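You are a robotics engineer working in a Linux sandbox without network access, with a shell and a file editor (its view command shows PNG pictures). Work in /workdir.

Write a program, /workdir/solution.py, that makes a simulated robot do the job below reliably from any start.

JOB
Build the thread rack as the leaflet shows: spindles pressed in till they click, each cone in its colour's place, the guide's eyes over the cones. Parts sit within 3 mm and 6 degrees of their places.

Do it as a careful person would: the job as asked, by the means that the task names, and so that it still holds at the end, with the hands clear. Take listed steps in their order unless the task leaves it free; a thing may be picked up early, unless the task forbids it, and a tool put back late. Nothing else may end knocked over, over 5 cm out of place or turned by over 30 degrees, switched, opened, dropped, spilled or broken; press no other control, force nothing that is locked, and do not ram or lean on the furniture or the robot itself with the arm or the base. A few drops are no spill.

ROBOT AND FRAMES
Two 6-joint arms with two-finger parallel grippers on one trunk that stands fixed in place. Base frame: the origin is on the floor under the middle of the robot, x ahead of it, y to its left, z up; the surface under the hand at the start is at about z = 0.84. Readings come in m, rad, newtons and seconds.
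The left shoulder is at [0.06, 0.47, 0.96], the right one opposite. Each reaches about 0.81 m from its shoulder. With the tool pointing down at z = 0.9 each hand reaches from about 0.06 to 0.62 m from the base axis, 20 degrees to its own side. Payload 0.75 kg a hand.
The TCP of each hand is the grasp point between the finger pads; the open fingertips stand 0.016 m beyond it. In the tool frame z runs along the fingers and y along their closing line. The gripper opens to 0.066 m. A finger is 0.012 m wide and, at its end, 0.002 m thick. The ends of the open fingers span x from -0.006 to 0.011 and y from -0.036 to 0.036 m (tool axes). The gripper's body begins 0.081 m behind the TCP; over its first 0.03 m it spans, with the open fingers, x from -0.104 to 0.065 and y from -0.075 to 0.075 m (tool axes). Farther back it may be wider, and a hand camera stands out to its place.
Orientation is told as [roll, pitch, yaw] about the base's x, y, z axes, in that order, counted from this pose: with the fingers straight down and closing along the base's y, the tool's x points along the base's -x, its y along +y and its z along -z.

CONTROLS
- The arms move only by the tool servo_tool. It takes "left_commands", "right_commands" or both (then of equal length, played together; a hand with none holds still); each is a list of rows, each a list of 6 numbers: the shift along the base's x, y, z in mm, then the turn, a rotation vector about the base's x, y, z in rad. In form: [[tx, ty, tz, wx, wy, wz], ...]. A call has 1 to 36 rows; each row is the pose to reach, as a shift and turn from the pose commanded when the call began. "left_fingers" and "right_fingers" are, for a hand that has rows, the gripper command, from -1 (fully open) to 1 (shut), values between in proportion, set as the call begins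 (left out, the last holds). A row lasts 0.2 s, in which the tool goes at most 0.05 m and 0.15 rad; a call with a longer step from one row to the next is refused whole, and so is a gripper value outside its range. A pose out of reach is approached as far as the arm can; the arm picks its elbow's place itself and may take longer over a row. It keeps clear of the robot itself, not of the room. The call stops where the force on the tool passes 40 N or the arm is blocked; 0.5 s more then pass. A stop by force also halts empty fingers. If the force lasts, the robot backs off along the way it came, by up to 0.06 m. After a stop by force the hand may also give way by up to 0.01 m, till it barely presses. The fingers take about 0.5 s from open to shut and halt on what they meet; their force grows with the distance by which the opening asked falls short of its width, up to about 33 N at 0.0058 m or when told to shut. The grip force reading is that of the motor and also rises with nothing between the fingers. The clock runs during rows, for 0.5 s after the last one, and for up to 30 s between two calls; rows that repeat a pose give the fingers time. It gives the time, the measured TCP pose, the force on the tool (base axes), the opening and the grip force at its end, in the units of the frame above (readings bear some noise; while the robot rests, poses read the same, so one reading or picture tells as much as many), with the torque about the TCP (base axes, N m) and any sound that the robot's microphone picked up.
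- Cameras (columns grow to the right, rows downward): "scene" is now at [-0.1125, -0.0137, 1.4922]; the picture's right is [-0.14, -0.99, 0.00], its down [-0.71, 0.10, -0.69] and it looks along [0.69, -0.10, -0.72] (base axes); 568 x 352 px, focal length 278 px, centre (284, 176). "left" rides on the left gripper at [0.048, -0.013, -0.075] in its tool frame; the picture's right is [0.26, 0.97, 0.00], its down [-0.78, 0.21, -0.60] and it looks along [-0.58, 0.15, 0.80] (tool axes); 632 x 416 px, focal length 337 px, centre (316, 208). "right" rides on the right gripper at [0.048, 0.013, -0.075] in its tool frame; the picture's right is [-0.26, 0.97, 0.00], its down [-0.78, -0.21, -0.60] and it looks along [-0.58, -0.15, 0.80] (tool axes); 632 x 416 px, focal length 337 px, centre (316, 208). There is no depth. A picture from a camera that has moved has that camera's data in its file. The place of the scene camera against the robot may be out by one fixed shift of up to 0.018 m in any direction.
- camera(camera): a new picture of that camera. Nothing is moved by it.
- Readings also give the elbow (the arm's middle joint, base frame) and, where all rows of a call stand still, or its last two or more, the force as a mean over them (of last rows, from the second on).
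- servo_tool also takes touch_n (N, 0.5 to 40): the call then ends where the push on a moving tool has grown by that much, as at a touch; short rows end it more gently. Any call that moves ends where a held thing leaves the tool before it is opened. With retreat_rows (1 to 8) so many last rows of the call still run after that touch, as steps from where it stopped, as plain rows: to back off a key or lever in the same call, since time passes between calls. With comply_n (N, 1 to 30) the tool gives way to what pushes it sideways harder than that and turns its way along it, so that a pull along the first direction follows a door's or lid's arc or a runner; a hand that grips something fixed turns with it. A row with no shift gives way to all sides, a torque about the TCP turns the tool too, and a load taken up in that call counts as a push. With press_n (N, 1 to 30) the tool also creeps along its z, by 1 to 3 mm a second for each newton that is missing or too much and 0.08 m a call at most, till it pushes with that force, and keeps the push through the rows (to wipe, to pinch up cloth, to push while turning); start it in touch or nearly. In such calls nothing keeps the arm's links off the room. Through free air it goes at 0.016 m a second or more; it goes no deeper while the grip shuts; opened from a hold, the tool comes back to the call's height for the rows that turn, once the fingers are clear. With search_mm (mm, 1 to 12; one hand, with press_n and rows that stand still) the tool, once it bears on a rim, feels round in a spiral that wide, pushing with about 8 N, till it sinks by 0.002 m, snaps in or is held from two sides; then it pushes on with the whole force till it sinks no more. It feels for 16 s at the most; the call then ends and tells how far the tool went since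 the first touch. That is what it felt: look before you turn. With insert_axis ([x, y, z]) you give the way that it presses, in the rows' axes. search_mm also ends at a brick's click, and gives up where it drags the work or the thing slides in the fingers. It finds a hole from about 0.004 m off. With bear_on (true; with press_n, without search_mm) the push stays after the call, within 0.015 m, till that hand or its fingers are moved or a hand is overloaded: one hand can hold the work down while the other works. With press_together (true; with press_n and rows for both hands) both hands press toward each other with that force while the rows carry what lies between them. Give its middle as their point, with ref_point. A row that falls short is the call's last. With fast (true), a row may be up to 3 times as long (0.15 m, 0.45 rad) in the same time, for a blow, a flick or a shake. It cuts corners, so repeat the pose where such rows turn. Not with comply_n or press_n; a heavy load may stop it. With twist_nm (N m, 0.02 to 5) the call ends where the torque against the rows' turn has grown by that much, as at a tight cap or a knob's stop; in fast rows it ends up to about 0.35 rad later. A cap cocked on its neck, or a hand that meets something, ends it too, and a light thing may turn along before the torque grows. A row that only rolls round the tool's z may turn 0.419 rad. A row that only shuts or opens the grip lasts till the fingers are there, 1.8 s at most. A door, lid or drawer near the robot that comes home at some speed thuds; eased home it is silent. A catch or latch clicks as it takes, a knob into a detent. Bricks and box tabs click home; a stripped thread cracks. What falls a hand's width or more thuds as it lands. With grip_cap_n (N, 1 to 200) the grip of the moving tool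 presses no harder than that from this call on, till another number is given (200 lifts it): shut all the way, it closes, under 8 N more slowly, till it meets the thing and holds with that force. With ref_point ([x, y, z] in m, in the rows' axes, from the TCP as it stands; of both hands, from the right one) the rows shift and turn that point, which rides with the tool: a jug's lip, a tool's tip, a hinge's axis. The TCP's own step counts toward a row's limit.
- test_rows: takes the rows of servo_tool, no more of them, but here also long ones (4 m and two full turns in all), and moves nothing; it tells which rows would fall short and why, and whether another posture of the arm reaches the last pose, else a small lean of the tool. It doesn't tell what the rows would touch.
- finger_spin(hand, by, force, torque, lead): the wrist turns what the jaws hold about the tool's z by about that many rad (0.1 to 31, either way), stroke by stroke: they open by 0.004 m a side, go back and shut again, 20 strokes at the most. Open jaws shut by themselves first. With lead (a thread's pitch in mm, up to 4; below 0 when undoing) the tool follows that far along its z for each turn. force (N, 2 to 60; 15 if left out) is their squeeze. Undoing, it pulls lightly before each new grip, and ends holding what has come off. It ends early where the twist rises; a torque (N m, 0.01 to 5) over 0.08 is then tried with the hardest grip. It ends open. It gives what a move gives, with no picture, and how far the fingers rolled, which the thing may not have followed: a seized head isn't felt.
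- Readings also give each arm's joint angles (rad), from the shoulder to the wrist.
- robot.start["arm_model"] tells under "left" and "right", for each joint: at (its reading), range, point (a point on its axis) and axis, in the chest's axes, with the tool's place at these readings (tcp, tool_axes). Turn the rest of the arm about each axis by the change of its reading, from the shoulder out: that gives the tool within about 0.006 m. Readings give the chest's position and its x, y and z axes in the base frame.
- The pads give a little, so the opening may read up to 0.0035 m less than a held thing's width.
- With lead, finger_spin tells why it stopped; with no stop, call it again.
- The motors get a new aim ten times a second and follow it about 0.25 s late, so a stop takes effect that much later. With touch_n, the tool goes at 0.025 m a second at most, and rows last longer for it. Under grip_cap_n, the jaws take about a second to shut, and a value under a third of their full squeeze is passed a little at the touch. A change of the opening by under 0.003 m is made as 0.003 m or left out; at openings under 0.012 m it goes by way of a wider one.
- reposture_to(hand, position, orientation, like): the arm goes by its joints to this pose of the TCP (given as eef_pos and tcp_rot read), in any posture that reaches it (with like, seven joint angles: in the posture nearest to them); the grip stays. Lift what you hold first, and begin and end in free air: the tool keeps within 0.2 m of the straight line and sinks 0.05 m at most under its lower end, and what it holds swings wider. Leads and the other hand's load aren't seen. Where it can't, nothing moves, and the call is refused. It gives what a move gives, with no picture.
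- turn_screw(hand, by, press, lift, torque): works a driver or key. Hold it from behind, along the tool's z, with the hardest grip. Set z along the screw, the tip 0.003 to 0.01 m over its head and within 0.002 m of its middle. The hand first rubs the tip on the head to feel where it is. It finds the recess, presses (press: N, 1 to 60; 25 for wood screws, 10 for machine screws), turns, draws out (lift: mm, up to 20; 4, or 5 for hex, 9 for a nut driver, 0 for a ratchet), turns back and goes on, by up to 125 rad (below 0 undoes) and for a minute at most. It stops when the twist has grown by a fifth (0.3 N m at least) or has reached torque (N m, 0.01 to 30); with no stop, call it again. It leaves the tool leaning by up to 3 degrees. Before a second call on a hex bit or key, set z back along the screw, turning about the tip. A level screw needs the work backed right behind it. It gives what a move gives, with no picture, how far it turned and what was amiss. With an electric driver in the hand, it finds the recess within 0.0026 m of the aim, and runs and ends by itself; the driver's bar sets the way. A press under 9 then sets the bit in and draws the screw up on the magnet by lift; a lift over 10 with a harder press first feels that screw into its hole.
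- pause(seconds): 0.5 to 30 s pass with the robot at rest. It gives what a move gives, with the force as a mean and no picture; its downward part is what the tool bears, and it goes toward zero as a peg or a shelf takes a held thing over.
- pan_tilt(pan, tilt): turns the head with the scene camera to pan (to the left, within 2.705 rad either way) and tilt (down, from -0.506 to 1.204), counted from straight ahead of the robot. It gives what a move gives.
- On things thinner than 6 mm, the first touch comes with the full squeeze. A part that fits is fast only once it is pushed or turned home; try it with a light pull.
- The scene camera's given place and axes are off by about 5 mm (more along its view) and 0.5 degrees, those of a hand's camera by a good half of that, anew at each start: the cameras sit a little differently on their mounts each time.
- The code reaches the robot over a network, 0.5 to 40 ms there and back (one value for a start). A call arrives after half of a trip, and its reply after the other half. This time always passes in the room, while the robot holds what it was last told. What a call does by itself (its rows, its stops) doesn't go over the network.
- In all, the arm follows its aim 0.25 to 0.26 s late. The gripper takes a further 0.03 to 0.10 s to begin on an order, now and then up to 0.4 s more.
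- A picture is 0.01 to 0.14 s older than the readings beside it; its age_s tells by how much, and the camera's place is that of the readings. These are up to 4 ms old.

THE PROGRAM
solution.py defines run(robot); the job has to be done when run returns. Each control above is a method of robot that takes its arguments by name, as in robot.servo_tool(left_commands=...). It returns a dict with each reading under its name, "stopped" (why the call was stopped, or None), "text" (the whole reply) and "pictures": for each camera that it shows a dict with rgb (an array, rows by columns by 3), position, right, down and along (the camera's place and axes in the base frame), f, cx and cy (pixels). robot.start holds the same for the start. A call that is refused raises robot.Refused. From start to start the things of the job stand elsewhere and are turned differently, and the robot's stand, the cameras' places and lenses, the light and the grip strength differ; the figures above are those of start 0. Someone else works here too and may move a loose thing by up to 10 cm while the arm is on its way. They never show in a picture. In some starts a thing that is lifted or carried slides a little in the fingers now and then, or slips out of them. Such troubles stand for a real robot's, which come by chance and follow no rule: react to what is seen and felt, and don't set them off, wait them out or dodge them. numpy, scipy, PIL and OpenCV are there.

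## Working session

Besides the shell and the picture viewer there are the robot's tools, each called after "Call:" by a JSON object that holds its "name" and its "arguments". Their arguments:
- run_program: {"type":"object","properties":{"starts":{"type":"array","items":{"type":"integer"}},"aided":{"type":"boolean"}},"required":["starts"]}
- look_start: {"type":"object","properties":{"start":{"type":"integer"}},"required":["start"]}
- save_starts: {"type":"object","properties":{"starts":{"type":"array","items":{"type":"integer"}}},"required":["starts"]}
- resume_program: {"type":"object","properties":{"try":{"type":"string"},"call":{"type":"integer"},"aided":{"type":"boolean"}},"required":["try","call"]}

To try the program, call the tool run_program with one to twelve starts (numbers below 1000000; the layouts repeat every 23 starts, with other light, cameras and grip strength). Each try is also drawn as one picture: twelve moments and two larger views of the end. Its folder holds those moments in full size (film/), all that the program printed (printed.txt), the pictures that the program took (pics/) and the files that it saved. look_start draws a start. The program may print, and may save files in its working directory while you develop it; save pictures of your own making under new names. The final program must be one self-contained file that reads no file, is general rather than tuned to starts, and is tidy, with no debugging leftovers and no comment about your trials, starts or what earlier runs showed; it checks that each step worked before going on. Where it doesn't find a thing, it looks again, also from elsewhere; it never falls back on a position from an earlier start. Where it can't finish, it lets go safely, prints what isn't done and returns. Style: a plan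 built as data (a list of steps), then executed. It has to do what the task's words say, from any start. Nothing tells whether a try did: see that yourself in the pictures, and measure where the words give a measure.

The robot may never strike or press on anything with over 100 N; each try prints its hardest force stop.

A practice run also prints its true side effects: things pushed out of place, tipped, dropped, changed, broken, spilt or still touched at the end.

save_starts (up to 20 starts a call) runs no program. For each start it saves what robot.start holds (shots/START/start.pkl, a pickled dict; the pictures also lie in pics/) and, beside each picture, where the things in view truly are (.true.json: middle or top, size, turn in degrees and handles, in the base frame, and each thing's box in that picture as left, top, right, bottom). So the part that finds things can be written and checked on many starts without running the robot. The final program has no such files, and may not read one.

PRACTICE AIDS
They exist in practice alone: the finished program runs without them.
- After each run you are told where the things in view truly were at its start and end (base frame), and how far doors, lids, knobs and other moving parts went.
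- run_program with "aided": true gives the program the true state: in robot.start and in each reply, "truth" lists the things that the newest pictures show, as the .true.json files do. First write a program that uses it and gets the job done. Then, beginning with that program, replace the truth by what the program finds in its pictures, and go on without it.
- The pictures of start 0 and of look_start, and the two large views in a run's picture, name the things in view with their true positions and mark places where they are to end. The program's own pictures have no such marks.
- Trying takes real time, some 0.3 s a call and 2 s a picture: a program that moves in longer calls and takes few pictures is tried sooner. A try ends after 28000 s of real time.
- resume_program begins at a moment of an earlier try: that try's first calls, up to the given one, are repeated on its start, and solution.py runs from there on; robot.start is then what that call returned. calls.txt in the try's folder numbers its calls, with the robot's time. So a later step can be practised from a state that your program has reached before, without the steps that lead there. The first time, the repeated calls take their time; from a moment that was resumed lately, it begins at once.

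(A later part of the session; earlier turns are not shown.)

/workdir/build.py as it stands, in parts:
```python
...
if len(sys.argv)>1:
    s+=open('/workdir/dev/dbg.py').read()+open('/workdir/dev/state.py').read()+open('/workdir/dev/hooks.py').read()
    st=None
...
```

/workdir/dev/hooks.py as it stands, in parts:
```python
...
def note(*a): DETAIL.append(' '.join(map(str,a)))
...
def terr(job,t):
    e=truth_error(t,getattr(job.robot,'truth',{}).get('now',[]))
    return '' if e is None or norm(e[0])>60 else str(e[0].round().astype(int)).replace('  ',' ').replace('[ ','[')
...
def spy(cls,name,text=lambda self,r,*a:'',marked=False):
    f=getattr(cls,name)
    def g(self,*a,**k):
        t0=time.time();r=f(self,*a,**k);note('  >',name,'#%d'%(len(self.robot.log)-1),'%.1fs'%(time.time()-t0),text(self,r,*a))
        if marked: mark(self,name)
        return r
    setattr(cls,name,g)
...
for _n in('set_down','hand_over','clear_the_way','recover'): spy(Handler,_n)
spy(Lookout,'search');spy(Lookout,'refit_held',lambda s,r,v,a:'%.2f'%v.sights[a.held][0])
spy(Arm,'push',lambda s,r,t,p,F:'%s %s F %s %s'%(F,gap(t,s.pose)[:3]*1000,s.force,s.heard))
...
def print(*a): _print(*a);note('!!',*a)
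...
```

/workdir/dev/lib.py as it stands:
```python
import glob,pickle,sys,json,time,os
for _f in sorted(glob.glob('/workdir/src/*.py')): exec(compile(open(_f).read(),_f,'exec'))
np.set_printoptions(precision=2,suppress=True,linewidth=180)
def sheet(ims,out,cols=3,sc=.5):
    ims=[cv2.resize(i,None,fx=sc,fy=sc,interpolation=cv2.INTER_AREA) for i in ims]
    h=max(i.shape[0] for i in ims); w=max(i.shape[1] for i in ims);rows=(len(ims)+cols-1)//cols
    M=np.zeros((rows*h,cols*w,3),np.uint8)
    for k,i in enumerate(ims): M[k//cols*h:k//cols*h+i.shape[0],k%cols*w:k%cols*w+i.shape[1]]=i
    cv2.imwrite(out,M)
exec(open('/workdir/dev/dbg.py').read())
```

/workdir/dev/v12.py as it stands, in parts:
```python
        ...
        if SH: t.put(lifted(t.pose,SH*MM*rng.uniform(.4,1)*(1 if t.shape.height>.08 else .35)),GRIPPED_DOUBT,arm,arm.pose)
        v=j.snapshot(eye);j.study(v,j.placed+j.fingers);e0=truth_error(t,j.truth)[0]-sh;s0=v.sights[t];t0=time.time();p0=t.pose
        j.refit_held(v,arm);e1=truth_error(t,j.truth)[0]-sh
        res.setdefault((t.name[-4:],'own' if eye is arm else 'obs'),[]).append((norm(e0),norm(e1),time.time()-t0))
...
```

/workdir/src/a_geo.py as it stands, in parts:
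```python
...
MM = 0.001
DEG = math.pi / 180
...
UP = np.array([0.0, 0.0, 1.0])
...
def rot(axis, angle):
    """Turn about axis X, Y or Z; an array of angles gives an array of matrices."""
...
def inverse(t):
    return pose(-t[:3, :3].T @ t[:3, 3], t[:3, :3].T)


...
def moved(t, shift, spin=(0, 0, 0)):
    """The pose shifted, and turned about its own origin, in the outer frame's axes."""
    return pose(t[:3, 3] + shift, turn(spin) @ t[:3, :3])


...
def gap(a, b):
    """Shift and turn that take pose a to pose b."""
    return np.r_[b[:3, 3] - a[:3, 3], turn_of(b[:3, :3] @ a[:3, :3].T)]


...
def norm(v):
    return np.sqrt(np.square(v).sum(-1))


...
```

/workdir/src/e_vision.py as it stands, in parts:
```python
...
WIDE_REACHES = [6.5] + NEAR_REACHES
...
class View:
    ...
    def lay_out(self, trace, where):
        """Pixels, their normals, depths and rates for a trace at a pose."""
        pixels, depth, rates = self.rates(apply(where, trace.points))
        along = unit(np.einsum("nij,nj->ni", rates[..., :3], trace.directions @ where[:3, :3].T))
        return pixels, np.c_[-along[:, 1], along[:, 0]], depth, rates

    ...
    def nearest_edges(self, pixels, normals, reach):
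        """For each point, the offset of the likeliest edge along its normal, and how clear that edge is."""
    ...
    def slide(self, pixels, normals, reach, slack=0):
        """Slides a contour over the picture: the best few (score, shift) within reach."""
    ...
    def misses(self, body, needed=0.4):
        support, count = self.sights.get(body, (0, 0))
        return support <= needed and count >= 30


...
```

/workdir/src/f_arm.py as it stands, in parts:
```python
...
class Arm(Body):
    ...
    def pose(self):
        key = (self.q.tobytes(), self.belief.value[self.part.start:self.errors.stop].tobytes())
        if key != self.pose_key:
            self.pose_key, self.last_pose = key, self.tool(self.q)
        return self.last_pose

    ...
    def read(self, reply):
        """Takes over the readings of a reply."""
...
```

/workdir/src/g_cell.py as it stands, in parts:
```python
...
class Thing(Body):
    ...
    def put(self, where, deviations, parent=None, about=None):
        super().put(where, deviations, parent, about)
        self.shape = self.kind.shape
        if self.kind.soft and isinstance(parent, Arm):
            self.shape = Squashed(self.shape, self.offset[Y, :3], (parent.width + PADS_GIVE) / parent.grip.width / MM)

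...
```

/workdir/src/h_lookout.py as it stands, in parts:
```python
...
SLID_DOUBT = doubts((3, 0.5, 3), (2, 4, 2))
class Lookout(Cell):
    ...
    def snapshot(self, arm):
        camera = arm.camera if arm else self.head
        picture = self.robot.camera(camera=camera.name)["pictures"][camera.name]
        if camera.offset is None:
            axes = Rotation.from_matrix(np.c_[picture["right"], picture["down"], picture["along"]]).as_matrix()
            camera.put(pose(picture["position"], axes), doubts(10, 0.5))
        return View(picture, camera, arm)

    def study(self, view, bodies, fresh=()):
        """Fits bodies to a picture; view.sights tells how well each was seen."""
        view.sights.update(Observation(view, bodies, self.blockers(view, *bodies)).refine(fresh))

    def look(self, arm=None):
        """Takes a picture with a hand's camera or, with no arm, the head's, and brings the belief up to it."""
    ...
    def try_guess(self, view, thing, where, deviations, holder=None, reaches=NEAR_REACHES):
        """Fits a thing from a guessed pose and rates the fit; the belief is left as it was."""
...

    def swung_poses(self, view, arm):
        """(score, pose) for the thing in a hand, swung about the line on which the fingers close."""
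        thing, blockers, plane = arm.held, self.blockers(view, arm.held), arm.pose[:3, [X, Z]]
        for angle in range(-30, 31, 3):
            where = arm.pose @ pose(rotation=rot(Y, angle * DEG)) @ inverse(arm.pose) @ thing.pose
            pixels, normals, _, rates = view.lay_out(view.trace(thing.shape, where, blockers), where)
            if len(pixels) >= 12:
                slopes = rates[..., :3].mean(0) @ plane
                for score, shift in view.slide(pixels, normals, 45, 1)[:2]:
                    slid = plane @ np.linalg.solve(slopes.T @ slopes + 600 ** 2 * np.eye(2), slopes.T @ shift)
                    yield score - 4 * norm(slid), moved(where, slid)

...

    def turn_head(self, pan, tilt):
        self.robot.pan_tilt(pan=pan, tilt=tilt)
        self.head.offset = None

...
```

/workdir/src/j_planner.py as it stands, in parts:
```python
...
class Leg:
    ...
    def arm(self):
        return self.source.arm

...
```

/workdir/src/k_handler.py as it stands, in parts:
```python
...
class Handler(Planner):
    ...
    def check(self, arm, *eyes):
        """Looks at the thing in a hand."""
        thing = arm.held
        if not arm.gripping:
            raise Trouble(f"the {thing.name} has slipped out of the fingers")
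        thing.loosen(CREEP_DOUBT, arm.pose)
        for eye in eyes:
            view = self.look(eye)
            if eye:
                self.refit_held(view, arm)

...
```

```bash
cd /workdir; cat /tmp/a.txt; python3 - <<'E'
p='src/h_lookout.py';s=open(p).read()
old=s[s.index("    def swung_poses("):s.index("    def turn_head(")]
new='''    def swung_poses(self, view, arm, start):
        """(score, pose) for the thing in a hand, swung about the line on which the fingers close."""
        thing, blockers, plane = arm.held, self.blockers(view, arm.held), arm.pose[:3, [X, Z]]
        for angle in range(-30, 31, 3):
            where = arm.pose @ pose(rotation=rot(Y, angle * DEG)) @ inverse(arm.pose) @ start
            pixels, normals, _, rates = view.lay_out(view.trace(thing.shape, where, blockers), where)
            if len(pixels) >= 12:
                slopes = rates[..., :3].mean(0) @ plane
                for score, shift in view.slide(pixels, normals, 45, 1)[:2]:
                    slid = plane @ np.linalg.solve(slopes.T @ slopes + 600 ** 2 * np.eye(2), slopes.T @ shift)
                    yield score - 4 * norm(slid), moved(where, slid)

    def sunk_poses(self, view, arm, start):
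        """(score, pose) for the thing in a hand, slid along its own axis."""
        thing, blockers = arm.held, self.blockers(view, arm.held)
        poses, scores = [start @ pose(UP * height) for height in np.arange(-45, 30, 1.0) * MM], []
        for where in poses:
            pixels, normals, _, _ = view.lay_out(view.trace(thing.shape, where, blockers), where)
            offsets, clear = view.nearest_edges(pixels, normals, 3) if len(pixels) else (0, 0)
            scores.append(np.sum(clear * np.exp(-0.5 * (offsets / 2.5) ** 2) - 0.4))
        return [(scores[i], poses[i]) for i in np.flatnonzero(scores == ndimage.maximum_filter1d(scores, 5))]

    def refit_held(self, view, arm, gripped):
        """Finds a thing anew that may have slid or swung in the fingers from this pose in the tool's axes."""
        def evidence(where):
            trace = view.trace(thing.shape, where, self.blockers(view, thing))
            return (view.support(trace, where) - 0.4) * min(len(trace.points), 150)

        thing = arm.held
        for poses, needed in ((self.sunk_poses, 0.65), (self.swung_poses, 0.65), (self.sunk_poses, 0.9)):
            if view.misses(thing, needed):
                start = arm.pose @ gripped if needed < 0.9 else thing.pose
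                guesses = sorted(poses(view, arm, start), key=lambda guess: -guess[0])[:4]
                tried = [self.try_guess(view, thing, where, SLID_DOUBT, arm, WIDE_REACHES) for _, where in guesses]
                support, where = max(tried, key=lambda fit: evidence(fit[1]), default=(0, None))
                if support > max(0.45, view.sights[thing][0] + 0.03) and evidence(where) > evidence(thing.pose) + 6:
                    thing.put(where, SLID_DOUBT, arm, arm.pose)
                    self.study(view, [thing], [thing])

'''
s=s.replace(old,new);open(p,'w').write(s)
p='src/k_handler.py';s=open(p).read()
s=s.replace("""            view = self.look(eye)
            if eye:
                self.refit_held(view, arm)""","""            gripped, view = inverse(arm.pose) @ thing.pose, self.look(eye)
            if eye:
                self.refit_held(view, arm, gripped)""")
open(p,'w').write(s)
p='dev/v12.py';s=open(p).read()
s=s.replace("v=j.snapshot(eye);","g=inverse(arm.pose)@t.pose;v=j.snapshot(eye);").replace("refit_held(v,arm)","refit_held(v,arm,g)");open(p,'w').write(s)
p='dev/hooks.py';s=open(p).read()
s=s.replace("spy(Lookout,'refit_held',lambda s,r,v,a:'%.2f'%v.sights[a.held][0])","""_rf=Lookout.refit_held
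def refit_held(self,v,a,g):
    p=a.held.pose;_rf(self,v,a,g);d=gap(p,a.held.pose)
    if norm(d)>0: note('  > refit_held','%.0fmm/%.0fdeg'%(norm(d[:3])*1e3,norm(d[3:])/DEG),terr(self,a.held),'0%.0fmm%.2f'%(norm(d[:3])*1e3,v.sights[a.held][0]))
Lookout.refit_held=refit_held""");open(p,'w').write(s)
E
cd dev; export OMP_NUM_THREADS=1 OPENBLAS_NUM_THREADS=1;(ONLY=cone SH=35 python3 v12.py 37:all 38:all 41:all 65:all 50:all > /tmp/b.txt 2>&1 &) ; python3 v12.py 56:83,85 47:692,698,716; awk '/spindle left/{c=1} /holder left/{c=0} c' ../runs/031_start50/detail.txt | grep -v '  step' | sed -E 's/(red|yel|blu|hol|gui|spi|mas|fin|bas|boa)[0-9]+\/[0-9]+(\[[-0-9 ]*\])? //g' | cut -c1-150 | grep -v plan_legs | head -120; cat /tmp/b.txt
```

```text
56 83 spindle own 0.43/105 [-0. -0. 12.] -> 0.69/96 [0. 0. 0.] 2.6s
56 85 spindle own 0.50/105 [ 0.  0. 13.] -> 0.79/96 [1. 0. 1.] 2.0s
47 692 mast own 0.65/152 [ 0.  1. 30.] -> 0.87/126 [ 0.  1. -0.] 3.7s
47 698 mast own 0.56/154 [ 2.  1. 31.] -> 0.85/121 [1. 1. 1.] 2.6s
47 716 mast own 0.60/134 [ 3. -0. 39.] -> 0.89/105 [ 0.  0. -1.] 3.3s
('ndle', 'own') 2 before>3.5: 2 after>3.5: 0  2.3s
('mast', 'own') 3 before>3.5: 3 after>3.5: 0  3.2s
== call 141 t=212 spindle left [0.  0.  0.1]
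#142 look head 1.8s pad93/53[-4 1 0] pad97/32[-4 1 0] 
#145 look left 1.6s pad83/135[-4 1 0] pad82/126[-4 2 0] 
#147 look left 1.2s pad85/130[-4 1 0] pad81/65[-4 2 0] 
  > grasp #152 31.2s True pad w 50.7 F 33
#156 look left 3.1s pad78/113[-3 3 0] pad78/49[-4 2 0] 
  > watch #161 8.8s right
#162 look left 2.0s pad79/107[-6 2 1] 
#163 look right 5.0s pad92/96[-4 2 0] 
#167 look right 1.7s pad92/97[-4 3 0] pad71/15[-4 2 0] 
#182 look left 3.8s pad70/105[-4 3 0] 
#185 look right 3.9s pad90/98[-4 3 0] pad99/12[-4 2 0] 
#200 look left 1.6s pad80/104[-4 3 0] 
#203 look right 2.0s pad90/96[-4 3 -1] 
#219 look left 1.3s pad77/64[-4 3 1] 
!! pad, right: the pad or its place has moved
  > recover #222 5.0s 
#223 look head 1.4s 
   #224 servo_tool {} stopped in row 23 (left hand): the held thing left the tool; the commanded pose is now the measured one
!! pad, right: the left arm was stopped: stopped in row 23 (left hand): the held thing left the tool; the commanded pose is now the measured one
  > recover #227 3.6s 
#228 look head 3.1s pad89/27[-4 2 0] LOST: pad
#233 look head 3.2s pad53/37[-1  2 -17] pad89/47[-4 2 0] pad91/46[-4 2 1] 
  > search #233 14.3s 
#235 look right 32.9s pad17/102[-1  2 -17] LOST: pad
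  > grasp #236 55.6s False pad w 66.0 F 0
#239 look left 3.0s pad81/136[-4 1 0] LOST: pad
#241 look left 2.2s pad78/111[-4 1 0] LOST: pad
  > grasp #249 28.6s True pad w 51.3 F 33
#253 look left 6.2s pad77/97[-4 2 0] LOST: pad
#259 look left 20.0s pad70/97[-5 1 0] LOST: pad
#267 look left 4.4s pad26/24[-3  3 -16] pad82/102[-5 1 0] LOST: pad
  > set_down #267 94.7s 
#270 look right 17.4s pad85/96[-5 0 0] LOST: pad
#272 look right 16.4s pad77/96[-5 0 0] LOST: pad
  > grasp #279 85.4s True pad w 51.0 F 32
#283 look right 13.2s pad74/100[-4 1 0] LOST: pad
  > watch #285 12.9s left
#286 look right 4.8s pad20/98[-2  3 -16] pad79/100[-4 1 0] LOST: pad
#287 look left 7.6s pad39/126[0  2 -15] pad85/66[-4 1 0] LOST: pad
#291 look left 3.5s pad43/107[4  0 -15] pad86/63[-4 1 0] 
#305 look right 2.7s pad25/89[4  0 -15] pad82/90[-4 1 0] LOST: pad
#306 look left 13.2s pad40/109[4  0 -15] pad90/65[-5 1 1] 
  > enter #306 103.8s rel [ 0.3  0.6 63.9] tilt [-0.2  0.2  0. ] sd [0.2 0.2 0.2]
#318 look left 6.5s pad44/109[4  0 -15] pad86/105[-4 1 1] 
#319 look right 7.0s pad22/52[4  0 -15] pad90/94[-4 1 1] LOST: pad
== call 319 t=547 pad right [ 0.6  0.2 -0. ]
#320 look head 6.1s pad93/39[-4 1 1] LOST: pad
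#324 look head 2.8s pad68/37[4  0 -15] pad92/42[-4 1 1] pad91/46[-4 1 1] LOST: pad
#327 look left 4.7s pad41/116[1  0 -15] pad89/94[-4 1 1] pad88/129[-4 1 1] 
  > search #327 33.9s 
#332 look left 0.8s pad78/139[-4 1 0] 
#334 look left 1.2s pad61/132[-4 1 0] 
  > grasp #342 48.9s True pad w 51.3 F 33
#346 look left 1.8s pad72/96[-4 1 0] 
  > watch #351 11.2s right
#352 look left 41.9s pad24/87[1  0 -15] pad66/96[-4 2 0] LOST: pad
#353 look right 25.6s pad37/75[1  0 -15] pad93/120[-4 1 1] pad86/52[-4 1 0] LOST: pad
#357 look right 10.5s pad29/75[3  4 -15] pad91/119[-4 1 1] pad92/54[-4 2 1] LOST: pad
#368 look left 12.5s pad20/67[3  4 -15] pad82/28[-4 1 1] pad79/94[-4 1 1] LOST: pad guide
#369 look right 22.2s pad21/74[3  4 -15] pad91/120[-4 1 1] pad86/50[-4 1 1] LOST: pad
  > enter #369 183.8s rel [ 0.4 -0.3 61.3] tilt [-0.   0.7  0. ] sd [0.2 0.2 0.3]
#381 look right 8.9s pad91/119[-4 1 1] pad94/108[-4 2 0] LOST: pad
#382 look left 17.9s pad10/113[3  4 -15] pad78/113[-4 1 1] pad90/116[-4 1 1] LOST: pad
== call 382 t=680 pad middle [-0.4 -0.  -0.2]
#383 look head 9.3s pad93/32[-4 1 1] LOST: pad
#386 look head 5.8s pad51/42[3  4 -15] pad92/42[-4 1 1] pad95/37[-4 1 1] 
  > search #386 17.8s 
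#390 look left 12.1s pad25/92[-3  2 -15] pad72/30[-4 1 0] LOST: pad
  > grasp #391 32.6s False pad w 66.0 F 0
#393 look head 2.5s pad52/39[-3  2 -15] pad93/41[-4 1 1] pad95/38[-4 1 0] 
  > search #393 7.3s 
#395 look left 17.8s pad35/114[-6  0 -14] LOST: pad
  > grasp #396 32.2s False pad w 66.0 F 0
#398 look head 5.4s pad52/40[-7  0 -14] pad93/41[-4 1 1] pad95/38[-4 1 1] 
  > search #398 10.7s 
#403 look left 3.6s pad35/117[-3 -1 -14] LOST: pad
  > grasp #404 23.3s False pad w 66.0 F 0
#406 look head 7.8s pad55/41[-3 -1 -14] pad93/41[-4 1 1] pad95/37[-4 1 1] 
  > search #406 13.6s 
#410 look left 13.6s pad25/93[-3 -1 -14] pad67/26[-4 1 1] LOST: pad
  > grasp #411 35.1s False pad w 66.0 F 0
#413 look head 2.6s pad61/39[-2 -1 -14] pad92/41[-4 1 1] pad95/38[-4 1 1] LOST: pad
#415 look left 26.3s pad52/110[-3 -2 -14] pad90/62[-4 1 1] 
  > search #415 40.1s 
#417 look left 23.0s pad28/94[-3 -2 -14] pad69/26[-4 1 1] LOST: pad
  > grasp #418 46.9s False pad w 66.0 F 0
#420 look head 6.4s pad58/41[-3 -2 -14] pad92/41[-4 1 0] pad95/39[-4 1 1] 
  > search #420 10.9s 
#422 look left 18.4s pad25/95[-3 -2 -14] pad75/29[-4 1 1] LOST: pad
  > grasp #423 32.5s False pad w 66.0 F 0
#425 look head 6.4s pad57/41[-3 -1 -14] pad93/41[-4 1 0] pad95/39[-4 1 1] 
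  > search #425 11.5s 
#427 look left 32.1s pad27/94[-3 -1 -14] pad75/25[-4 1 1] LOST: pad
  > grasp #428 47.3s False pad w 66.0 F 0
#430 look head 2.3s pad62/39[-3 -1 -14] pad93/41[-4 1 0] pad95/40[-4 1 1] LOST: pad
#432 look left 19.5s pad84/136[-4 1 -2] pad92/66[-4 1 1] 
  > search #432 32.2s 
#435 look left 6.8s pad67/137[-4 1 -1] pad81/121[-4 1 0] pad79/96[-4 2 1] 
#437 look left 5.3s pad54/112[-4 1 0] pad76/108[-4 1 0] pad72/87[-4 2 1] 
  > grasp #442 46.1s True pad w 52.4 F 32
#446 look left 5.6s pad64/99[-4 1 -1] pad81/119[-4 1 0] pad79/81[-4 2 1] 
  > refit_held #446 0.6s 0.76
  > watch #450 9.8s right
#451 look left 5.3s pad86/98[-4 1 0] pad85/52[-4 1 0] pad96/16[-4 2 0] 
#452 look right 4.2s pad87/76[-4 1 0] pad91/22[-4 1 0] pad92/121[-4 1 0] 
#456 look right 1.4s pad88/75[-4 1 0] pad94/22[-4 1 0] pad88/123[-4 1 0] 
#467 look left 13.1s pad82/89[-4 1 0] pad76/44[-4 1 0] pad86/31[-4 1 0] 
#468 look right 31.0s pad76/71[-4 0 1] pad93/21[-4 1 0] pad92/125[-4 1 0] 
  > enter #468 101.3s rel [ 0.6  0.  61.3] tilt [ 0.2 -0.9 -0. ] sd [0.2 0.2 0.3]
#480 look right 2.8s pad92/86[-4 2 0] pad94/21[-4 1 0] pad91/123[-4 1 0] 
#481 look left 6.1s pad89/103[-4 1 0] pad90/38[-4 1 0] pad72/113[-4 1 0] 
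== call 481 t=981 pad left [ 0.1 -0.2 -0.2]
#482 look head 4.9s pad92/43[-4 1 0] pad95/38[-4 1 0] 
#484 look left 1.6s 
#486 look left 1.1s 
  > grasp #491 21.5s True holder w 33.0 F 33
#495 look left 1.1s 
  > watch #497 2.8s right
#498 look left 13.4s pad80/41[-4 1 0] pad83/28[-4 1 1] 
```

```bash
cd /workdir; cat /tmp/a.txt /tmp/b.txt; sed -n '/#161/,/#222/p' runs/031_start50/detail.txt | cut -c1-100 | head -50; python3 -c "
import cv2,numpy as np
exec(open('dev/lib.py').read())
sheet([cv2.imread('runs/031_start50/o%04d.jpg'%n) for n in (167,182,185,219,287,432)],'/tmp/m.png',3,.5)"
```

```text
  > watch #161 8.8s right
#162 look left 2.0s bas90/30[-3 2 0] red80/79[-4 1 0] pad79/107[-6 2 1] spi75/32[-3 2 0] fin95/75 fi
#163 look right 5.0s boa97/54 bas92/364[-3 2 0] red92/74[-4 1 0] pad92/96[-4 2 0] hol98/37[-4 1 0] h
      step l z 979.5 miss [-0.3 -0.3 -5. ] F [  8.2 -12.1  -1.4] w 50.7
      step l z 977.5 miss [-0.5 -1.2 -3.9] F [  8.7 -12.5  -1.8] w 50.7
      step l z 975.4 miss [-0.8 -0.5 -3.8] F [  7.9 -11.7  -2.8] w 50.7
#167 look right 1.7s boa97/54 bas92/372[-3 2 0] red89/74[-4 1 0] pad92/97[-4 3 0] pad71/15[-4 2 0] h
      step l z 974.1 miss [ 0.4 -1.2  4.1] F [-5.9  8.3  0.4] w 50.7
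      step l z 972.2 miss [-0.9  1.4 -4.2] F [-6.2  9.3  0.4] w 50.7
      step l z 970.3 miss [0.7 0.2 4. ] F [ 1.6 -1.8  1.3] w 50.7
      step l z 970.3 miss [-1.1  0.2 -5.6] F [ 1.5 -1.4 -1.8] w 50.7
      step l z 970.3 miss [-0.1  0.8 -1.7] F [ 2.1 -1.6  0.8] w 50.7
      step l z 967.9 miss [0.3 0.7 1.9] F [-0.1 -1.5  2.4] w 50.7
      step l z 965.6 miss [0.2 0.4 0.6] F [ 0.2 -1.4  2.5] w 50.7
      step l z 963.2 miss [ 0.1  0.4 -1.6] F [ 0.7 -0.7  3.3] w 50.7
      step l z 960.9 miss [-0.2  0.3 -3.6] F [-3.   2.9  4.2] w 50.7
      step l z 958.5 miss [-0.3  0.3 -5.7] F [-2.   0.2  7.2] w 50.7
      step l z 964.3 miss [ 0.  -1.3 -5.8] F [ 5.9 -8.6 -3.3] w 50.7
      step l z 970.2 miss [-0.  -1.9 -1.6] F [-0.4  0.9 -3.2] w 50.7
      step l z 976.0 miss [ 0.2 -1.4 -2.4] F [ 2.8 -5.3 -2.4] w 50.7
      step l z 981.8 miss [ 0.3  0.  -2.1] F [-0.1  0.4 -3.3] w 50.7
#182 look left 3.8s red74/58[-4 1 0] pad70/105[-4 3 0] spi74/29[-4 2 0] fin96/75 fin95/75 
      step l z 978.7 miss [ 0.7 -0.5  4.5] F [ 0.3 -0.6  2. ] w 50.7
      step l z 975.2 miss [0.7 0.8 1.7] F [ 0.3 -0.4  1. ] w 50.7
#185 look right 3.9s boa97/56 bas92/387[-3 2 0] red89/70[-4 1 0] pad90/98[-4 3 0] pad99/12[-4 2 0] h
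      step l z 973.5 miss [0.2 0.2 1.7] F [-0.7  2.3  2.3] w 50.7
      step l z 971.8 miss [ 0.1 -0.5  4.8] F [-3.9  7.4  0.7] w 50.7
      step l z 970.0 miss [-0.1 -0.3  4.2] F [-6.6 10.4  0.8] w 50.7
      step l z 967.6 miss [-0.2 -0.3  2.5] F [-4.9  7.7  0.7] w 50.7
      step l z 965.3 miss [-0.3  0.1 -0.3] F [-2.3  2.7  0. ] w 50.7
      step l z 962.9 miss [-0.   0.8 -3. ] F [ 1.4 -2.   1.7] w 50.7
      step l z 960.6 miss [-0.2  0.7 -4.1] F [ 0.3 -1.3  3.1] w 50.7
      step l z 958.2 miss [-0.5  0.8 -5.8] F [-0.2  0.4  4.4] w 50.7
      step l z 955.9 miss [-0.6  0.8 -7.8] F [-1.  -1.   7.3] w 50.7
      step l z 961.0 miss [-0.  -1.5 -0.7] F [ 0.5 -2.1 -5.5] w 50.7
      step l z 966.1 miss [-0.1 -1.2 -1.2] F [ 0.9 -0.2 -4.1] w 50.7
      step l z 971.2 miss [-0.6 -0.1 -2.3] F [ 3.5 -5.4 -3.3] w 50.7
      step l z 976.4 miss [ 0.   0.3 -0.6] F [ 1.  -1.8 -3.7] w 50.7
      step l z 981.5 miss [ 0.4 -0.3 -0.3] F [ 1.  -1.2 -3.4] w 50.7
#200 look left 1.6s red80/56[-4 1 0] pad80/104[-4 3 0] spi61/37[-4 2 0] fin93/76 fin96/75 
      step l z 978.5 miss [-0.5  0.4  4.5] F [-5.2  9.8  1.1] w 50.7
      step l z 975.3 miss [-0.4  0.7  1.1] F [ 1.4 -1.   2.7] w 50.7
#203 look right 2.0s boa98/55 bas91/386[-4 2 0] red88/65[-4 1 0] pad90/96[-4 3 -1] hol98/37[-4 1 0] 
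      step l z 973.6 miss [1.4 0.2 7.5] F [ 3.3 -6.2  1.2] w 50.7
      step l z 971.8 miss [1.1 0.6 4.1] F [-3.6  5.9 -1. ] w 50.7
      step l z 970.1 miss [0.7 0.9 1.1] F [ 1.8 -4.3  0.6] w 50.7
      step l z 970.1 miss [-0.6 -0.6 -3.2] F [-1.7  2.3 -3.1] w 50.7
      step l z 967.7 miss [ 0.   0.3 -0.2] F [-0.4  0.8  1.3] w 50.7
      step l z 965.3 miss [-0.1 -0.3  0.1] F [-3.2  5.   2.6] w 50.7
      step l z 963.0 miss [-0.5 -0.3 -2.2] F [-2.8  2.4  2.9] w 50.7
```

View /tmp/m.png

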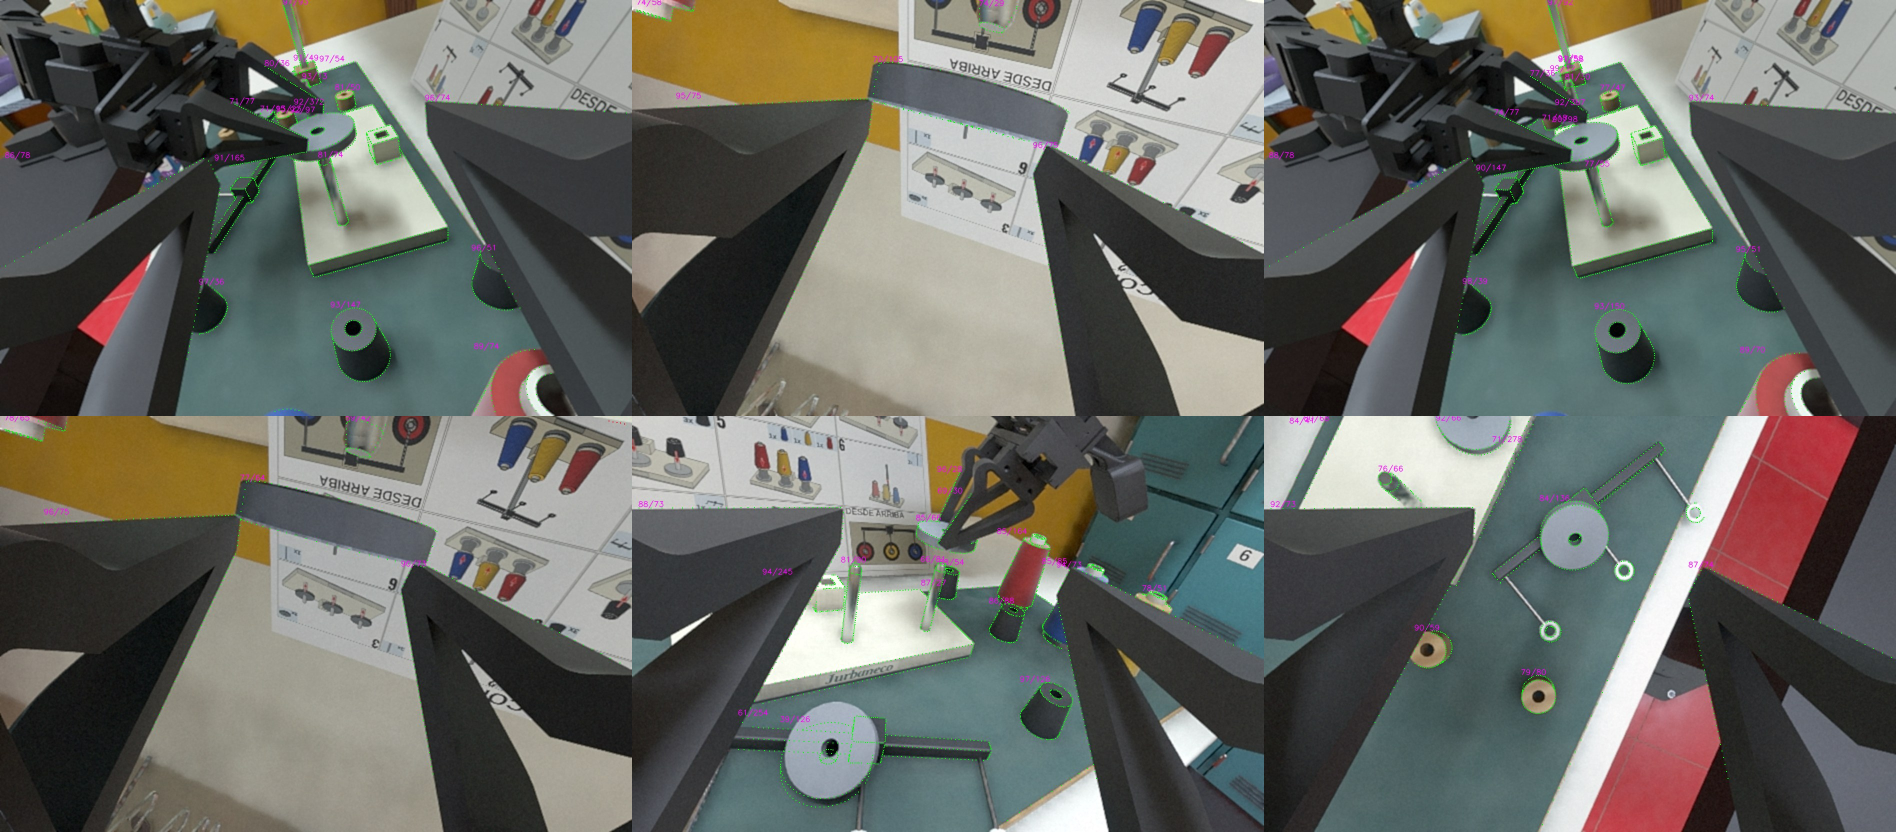

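```bash
cd /workdir; cat /tmp/a.txt /tmp/b.txt; cat > dev/s2.py <<'E'
import glob,re,sys,collections
out=collections.defaultdict(list)
for d in [d for a in sys.argv[1:] for d in sorted(glob.glob('/workdir/runs/%s*'%a))]:
    plan=None;on=False
    for l in open(d+'/detail.txt'):
        l=l.strip()
        if l.startswith('> plan_legs'): plan=l.split()[-2:]
        elif l.startswith('> watch'): on=True;ups=0;last=None;down=True;F=0
        elif on and l.startswith('step'):
            z=float(l.split()[3]);
            if last is not None and z>last+2 and down: ups+=1;down=False
            if last is not None and z<last-1: down=True
            last=z
        elif on and (l.startswith('> enter') or l.startswith('!!')):
            on=False;out[plan[0]].append((re.sub(r'\(.*?\)','',plan[1]),ups,d[-2:],l[0]=='!'))
for k,o in out.items():
    t=lambda x:int(x[0][1:].split('/')[0])
    print(k,len(o),'retries:',*['%s:%d%s(%s)'%(a,b,'!'*d,c) for a,b,c,d in o if b or d])
    if k=='pad': print('   ',sorted(collections.Counter((t(x)+2)//5*5 if '*' not in x[0] else -((t(x)+2)//5*5) for x in o).items()))
E
python3 dev/s2.py 027 030 031
```

```text
spindle 113 retries: R40/36:0!(25) R40/36:0!(25) L49/36:1(28) R45/36:1!(35) R45/36:1!(35) R45/36:5(35) R45/36:1(42) R45/36:2(43) R45/36:3(30) R46/36:1(37) R45/36:3!(41) L45/36:1(37) R44/36:7!(56) R40/36:1!(56) L40/36:0!(56) L49/38:4!(56) L58/38:10!(56)
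pad 96 retries: R50/5*:2(36) R40/5:0!(52) R40/5:0!(52) L43/5:0!(52) L45/5:0!(52) L45/5:0!(52) L45/5:0!(52) L45/5:0!(52) L45/5:0!(52) L45/5:0!(52) L49/5:1(35) L34/5:1(37) R19/5:1(40) L45/5*:1(40) R36/5:1(43) L35/5:1(43) R21/5:1(44) L33/5:1(45) L60/5*:3!(50) L46/5:1(57) L40/5:1(59)
    [(-60, 1), (-55, 3), (-50, 4), (-45, 2), (0, 1), (15, 4), (20, 7), (25, 5), (30, 1), (35, 29), (40, 13), (45, 21), (50, 5)]
holder 77 retries:
cone 76 retries: R60/62:0!(43)
mast 25 retries: R70/170:2(38) L91/170:9!(47) L95/185:1(47)
guide 25 retries: R68/16:1(32)
```

```bash
cd /workdir; ps aux | grep v12 | head -3; cat /tmp/a.txt /tmp/b.txt; cat > dev/s3.py <<'E'
import glob,re,sys,collections
import numpy as np
kind=sys.argv[1]
for d in [d for a in sys.argv[2:] for d in sorted(glob.glob('/workdir/runs/%s*'%a))]:
    plan=None;on=False
    for l in open(d+'/detail.txt'):
        l=l.strip()
        if l.startswith('> plan_legs'): plan=l.split()[-2:]
        elif l.startswith('> watch'): on=True;ups=0;last=None;down=True;S=[];n=l.split()[2]
        elif on and l.startswith('step'):
            z=float(l.split()[3]);v=[float(x) for x in re.findall(r'-?\d+\.\d*',l.split('miss')[1])]
            if last is not None and z>last+2 and down: ups+=1;down=False;S0=list(S) if ups==1 else S0
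            if last is not None and z<last-1: down=True
            last=z;S.append((z,*v))
        elif on and (l.startswith('> enter') or l.startswith('!!')):
            on=False
            if plan[0]==kind and ups: print(d[-11:],n,plan[1],'w%.1f'%S0[0][-1],' '.join('[%.1f %.1f %.1f|%.0f]'%(s[1],s[2],s[3],s[6]) for s in S0[-6:]))
E
python3 dev/s3.py pad 030 031;python3 dev/s3.py spindle 030 031
```

```text
agent     8127  0.0  0.0   4320  2572 ?        S    23:31   0:00 grep v12
030_start35 #304 L49/5(2.5) w52.0 [0.3 0.4 -0.9|2] [0.8 0.2 -0.7|1] [1.2 0.9 -2.3|2] [0.9 1.1 -0.6|3] [-1.1 -0.0 -2.1|2] [-1.5 0.6 -4.6|9]
030_start37 #332 L34/5(0.7) w51.8 [0.3 -0.4 4.5|-2] [-0.5 -0.3 -2.1|-4] [-1.1 0.7 -1.3|1] [-1.5 1.6 -3.2|2] [-1.2 1.0 -2.1|7] [-1.2 1.0 -4.6|9]
030_start40 #285 R19/5(1.3) w52.8 [0.1 -0.7 0.3|-1] [0.1 -0.6 -1.4|1] [0.8 -0.1 1.4|4] [0.8 -0.1 -1.2|5] [0.7 -0.1 -3.7|8] [0.4 -0.2 -6.3|13]
030_start40 #351 L45/5(0.3)* w51.7 [0.5 0.8 -1.9|2] [0.2 0.7 -0.5|2] [-0.8 -0.3 0.8|1] [0.0 -0.2 0.2|2] [-0.8 0.1 -1.8|6] [-1.1 0.3 -4.1|8]
030_start43 #201 R36/5(0.6) w51.0 [0.3 -0.1 1.4|2] [0.5 0.6 3.1|0] [0.4 1.3 0.2|2] [-0.4 0.6 0.4|2] [-1.0 -0.2 -1.7|2] [-1.1 -0.5 -4.0|8]
030_start43 #350 L35/5(0.6) w51.5 [-1.0 0.4 -0.5|2] [0.2 -0.8 1.1|0] [-0.2 0.6 -0.4|2] [-0.1 1.0 -2.8|2] [-0.5 1.3 -2.9|7] [-0.9 1.1 -4.9|9]
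030_start44 #214 R21/5(0.9) w52.0 [-0.9 1.6 -0.1|2] [-0.3 1.5 1.0|1] [0.6 -0.3 0.6|-2] [0.5 -1.5 0.7|6] [0.4 -1.3 -1.7|11] [0.1 -1.4 -4.1|12]
030_start45 #307 L33/5(0.7) w53.1 [-0.6 0.4 0.3|3] [-0.7 -0.4 -1.6|2] [-0.1 0.5 -0.8|3] [-0.0 0.7 -0.2|9] [-0.4 1.3 -2.3|9] [-0.5 1.6 -4.6|10]
031_start50 #161 L60/5(3.6)* w50.7 [-0.1 0.8 -1.7|1] [0.3 0.7 1.9|2] [0.2 0.4 0.6|2] [0.1 0.4 -1.6|3] [-0.2 0.3 -3.6|4] [-0.3 0.3 -5.7|7]
031_start57 #268 L46/5(1.7) w52.6 [-0.4 0.5 -2.1|1] [0.1 -1.1 7.2|1] [-0.8 -0.3 -0.3|-3] [-0.8 -0.4 -2.8|-0] [-0.9 0.2 -3.8|7] [-0.9 0.2 -6.0|7]
031_start59 #289 L40/5(1.2) w52.5 [-0.0 -0.0 3.4|1] [0.3 -0.2 1.3|0] [0.2 -0.2 -0.8|2] [-0.1 -0.2 -1.0|2] [-0.6 0.3 -3.6|3] [-0.6 0.7 -5.8|9]
030_start30 #49 R45/36(0.5) w8.6 [0.0 -0.0 0.3|3] [-0.4 -0.1 0.1|2] [-0.8 -0.5 0.5|2] [-0.8 -0.4 -1.2|4] [-1.1 -0.8 -3.6|6] [-1.9 -1.2 -6.0|8]
030_start37 #39 R46/36(0.5) w8.6 [0.2 -0.7 -0.2|0] [0.6 0.3 0.1|-3] [-0.3 0.0 1.3|1] [-0.2 0.2 1.6|2] [-0.4 0.6 -0.5|4] [-0.8 0.4 -3.1|6]
030_start41 #54 R45/36(0.5) w8.8 [1.6 0.4 -0.1|0] [1.4 -0.5 -1.0|-1] [1.3 -0.6 -1.1|-0] [-1.5 -0.6 0.8|4] [-1.6 -0.8 -1.8|5] [-1.8 -1.5 -4.2|8]
031_start37 #93 L45/36(0.8) w8.6 [-0.0 -1.1 1.2|-1] [0.2 -0.8 -0.3|-3] [-0.5 -0.3 -3.0|-3] [-0.9 1.9 -1.0|2] [-1.6 2.6 -3.3|6] [-1.7 2.6 -6.0|8]
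031_start56 #84 R44/36(0.5) w8.8 [-0.8 -0.2 -3.0|-0] [0.2 0.4 -0.0|-0] [0.1 0.8 2.0|2] [0.1 0.8 -0.6|4] [-0.2 0.5 -3.2|5] [-0.7 0.1 -4.9|7]
031_start56 #200 R40/36(0.6) w8.8 [0.9 0.1 4.0|-8] [0.9 0.1 3.9|-8] [0.6 -0.1 1.1|-7] [1.3 -2.0 1.3|-4] [2.4 -1.5 -0.1|-3] [2.1 -2.5 0.7|-1]
031_start56 #285 L49/38(0.7) w8.8 [9.2 6.9 -0.6|-1] [9.2 6.8 -0.6|-1] [8.8 7.4 -2.9|5] [8.5 7.5 -5.5|5] [8.5 7.9 -8.1|5] [7.9 8.3 -10.6|8]
031_start56 #374 L58/38(3.9) w8.8 [8.7 6.8 0.4|-1] [8.6 6.8 0.4|-2] [8.4 7.1 -1.0|5] [8.3 7.1 -3.6|4] [7.9 7.5 -6.2|6] [7.5 7.6 -8.6|6]
```

```bash
cd /workdir; grep -h '== call' runs/03[01]*/detail.txt | grep -E 'cone|holder|pad|mast' | python3 -c "
import sys,re,numpy as np,collections
o=collections.defaultdict(list)
for l in sys.stdin:
    v=[float(x) for x in l.split('[')[1].strip(' ]\n').split()];k='cone' if 'cone' in l else l.split()[4];o[k].append(v)
for k,v in o.items(): v=np.array(v);print(k,len(v),np.percentile(np.hypot(v[:,0],v[:,1]),[50,90,100]).round(1),np.percentile(v[:,2],[0,50,100]).round(1))
"; cat /tmp/a.txt /tmp/b.txt
```

```text
pad 66 [0.5 0.6 0.8] [-0.5 -0.2  0.1]
holder 62 [0.6 0.7 0.8] [-0.4 -0.2  0.1]
cone 60 [0.5 1.1 1.7] [-0.5 -0.1  0.2]
mast 19 [0.2 0.3 0.3] [0.2 0.6 0.9]
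```

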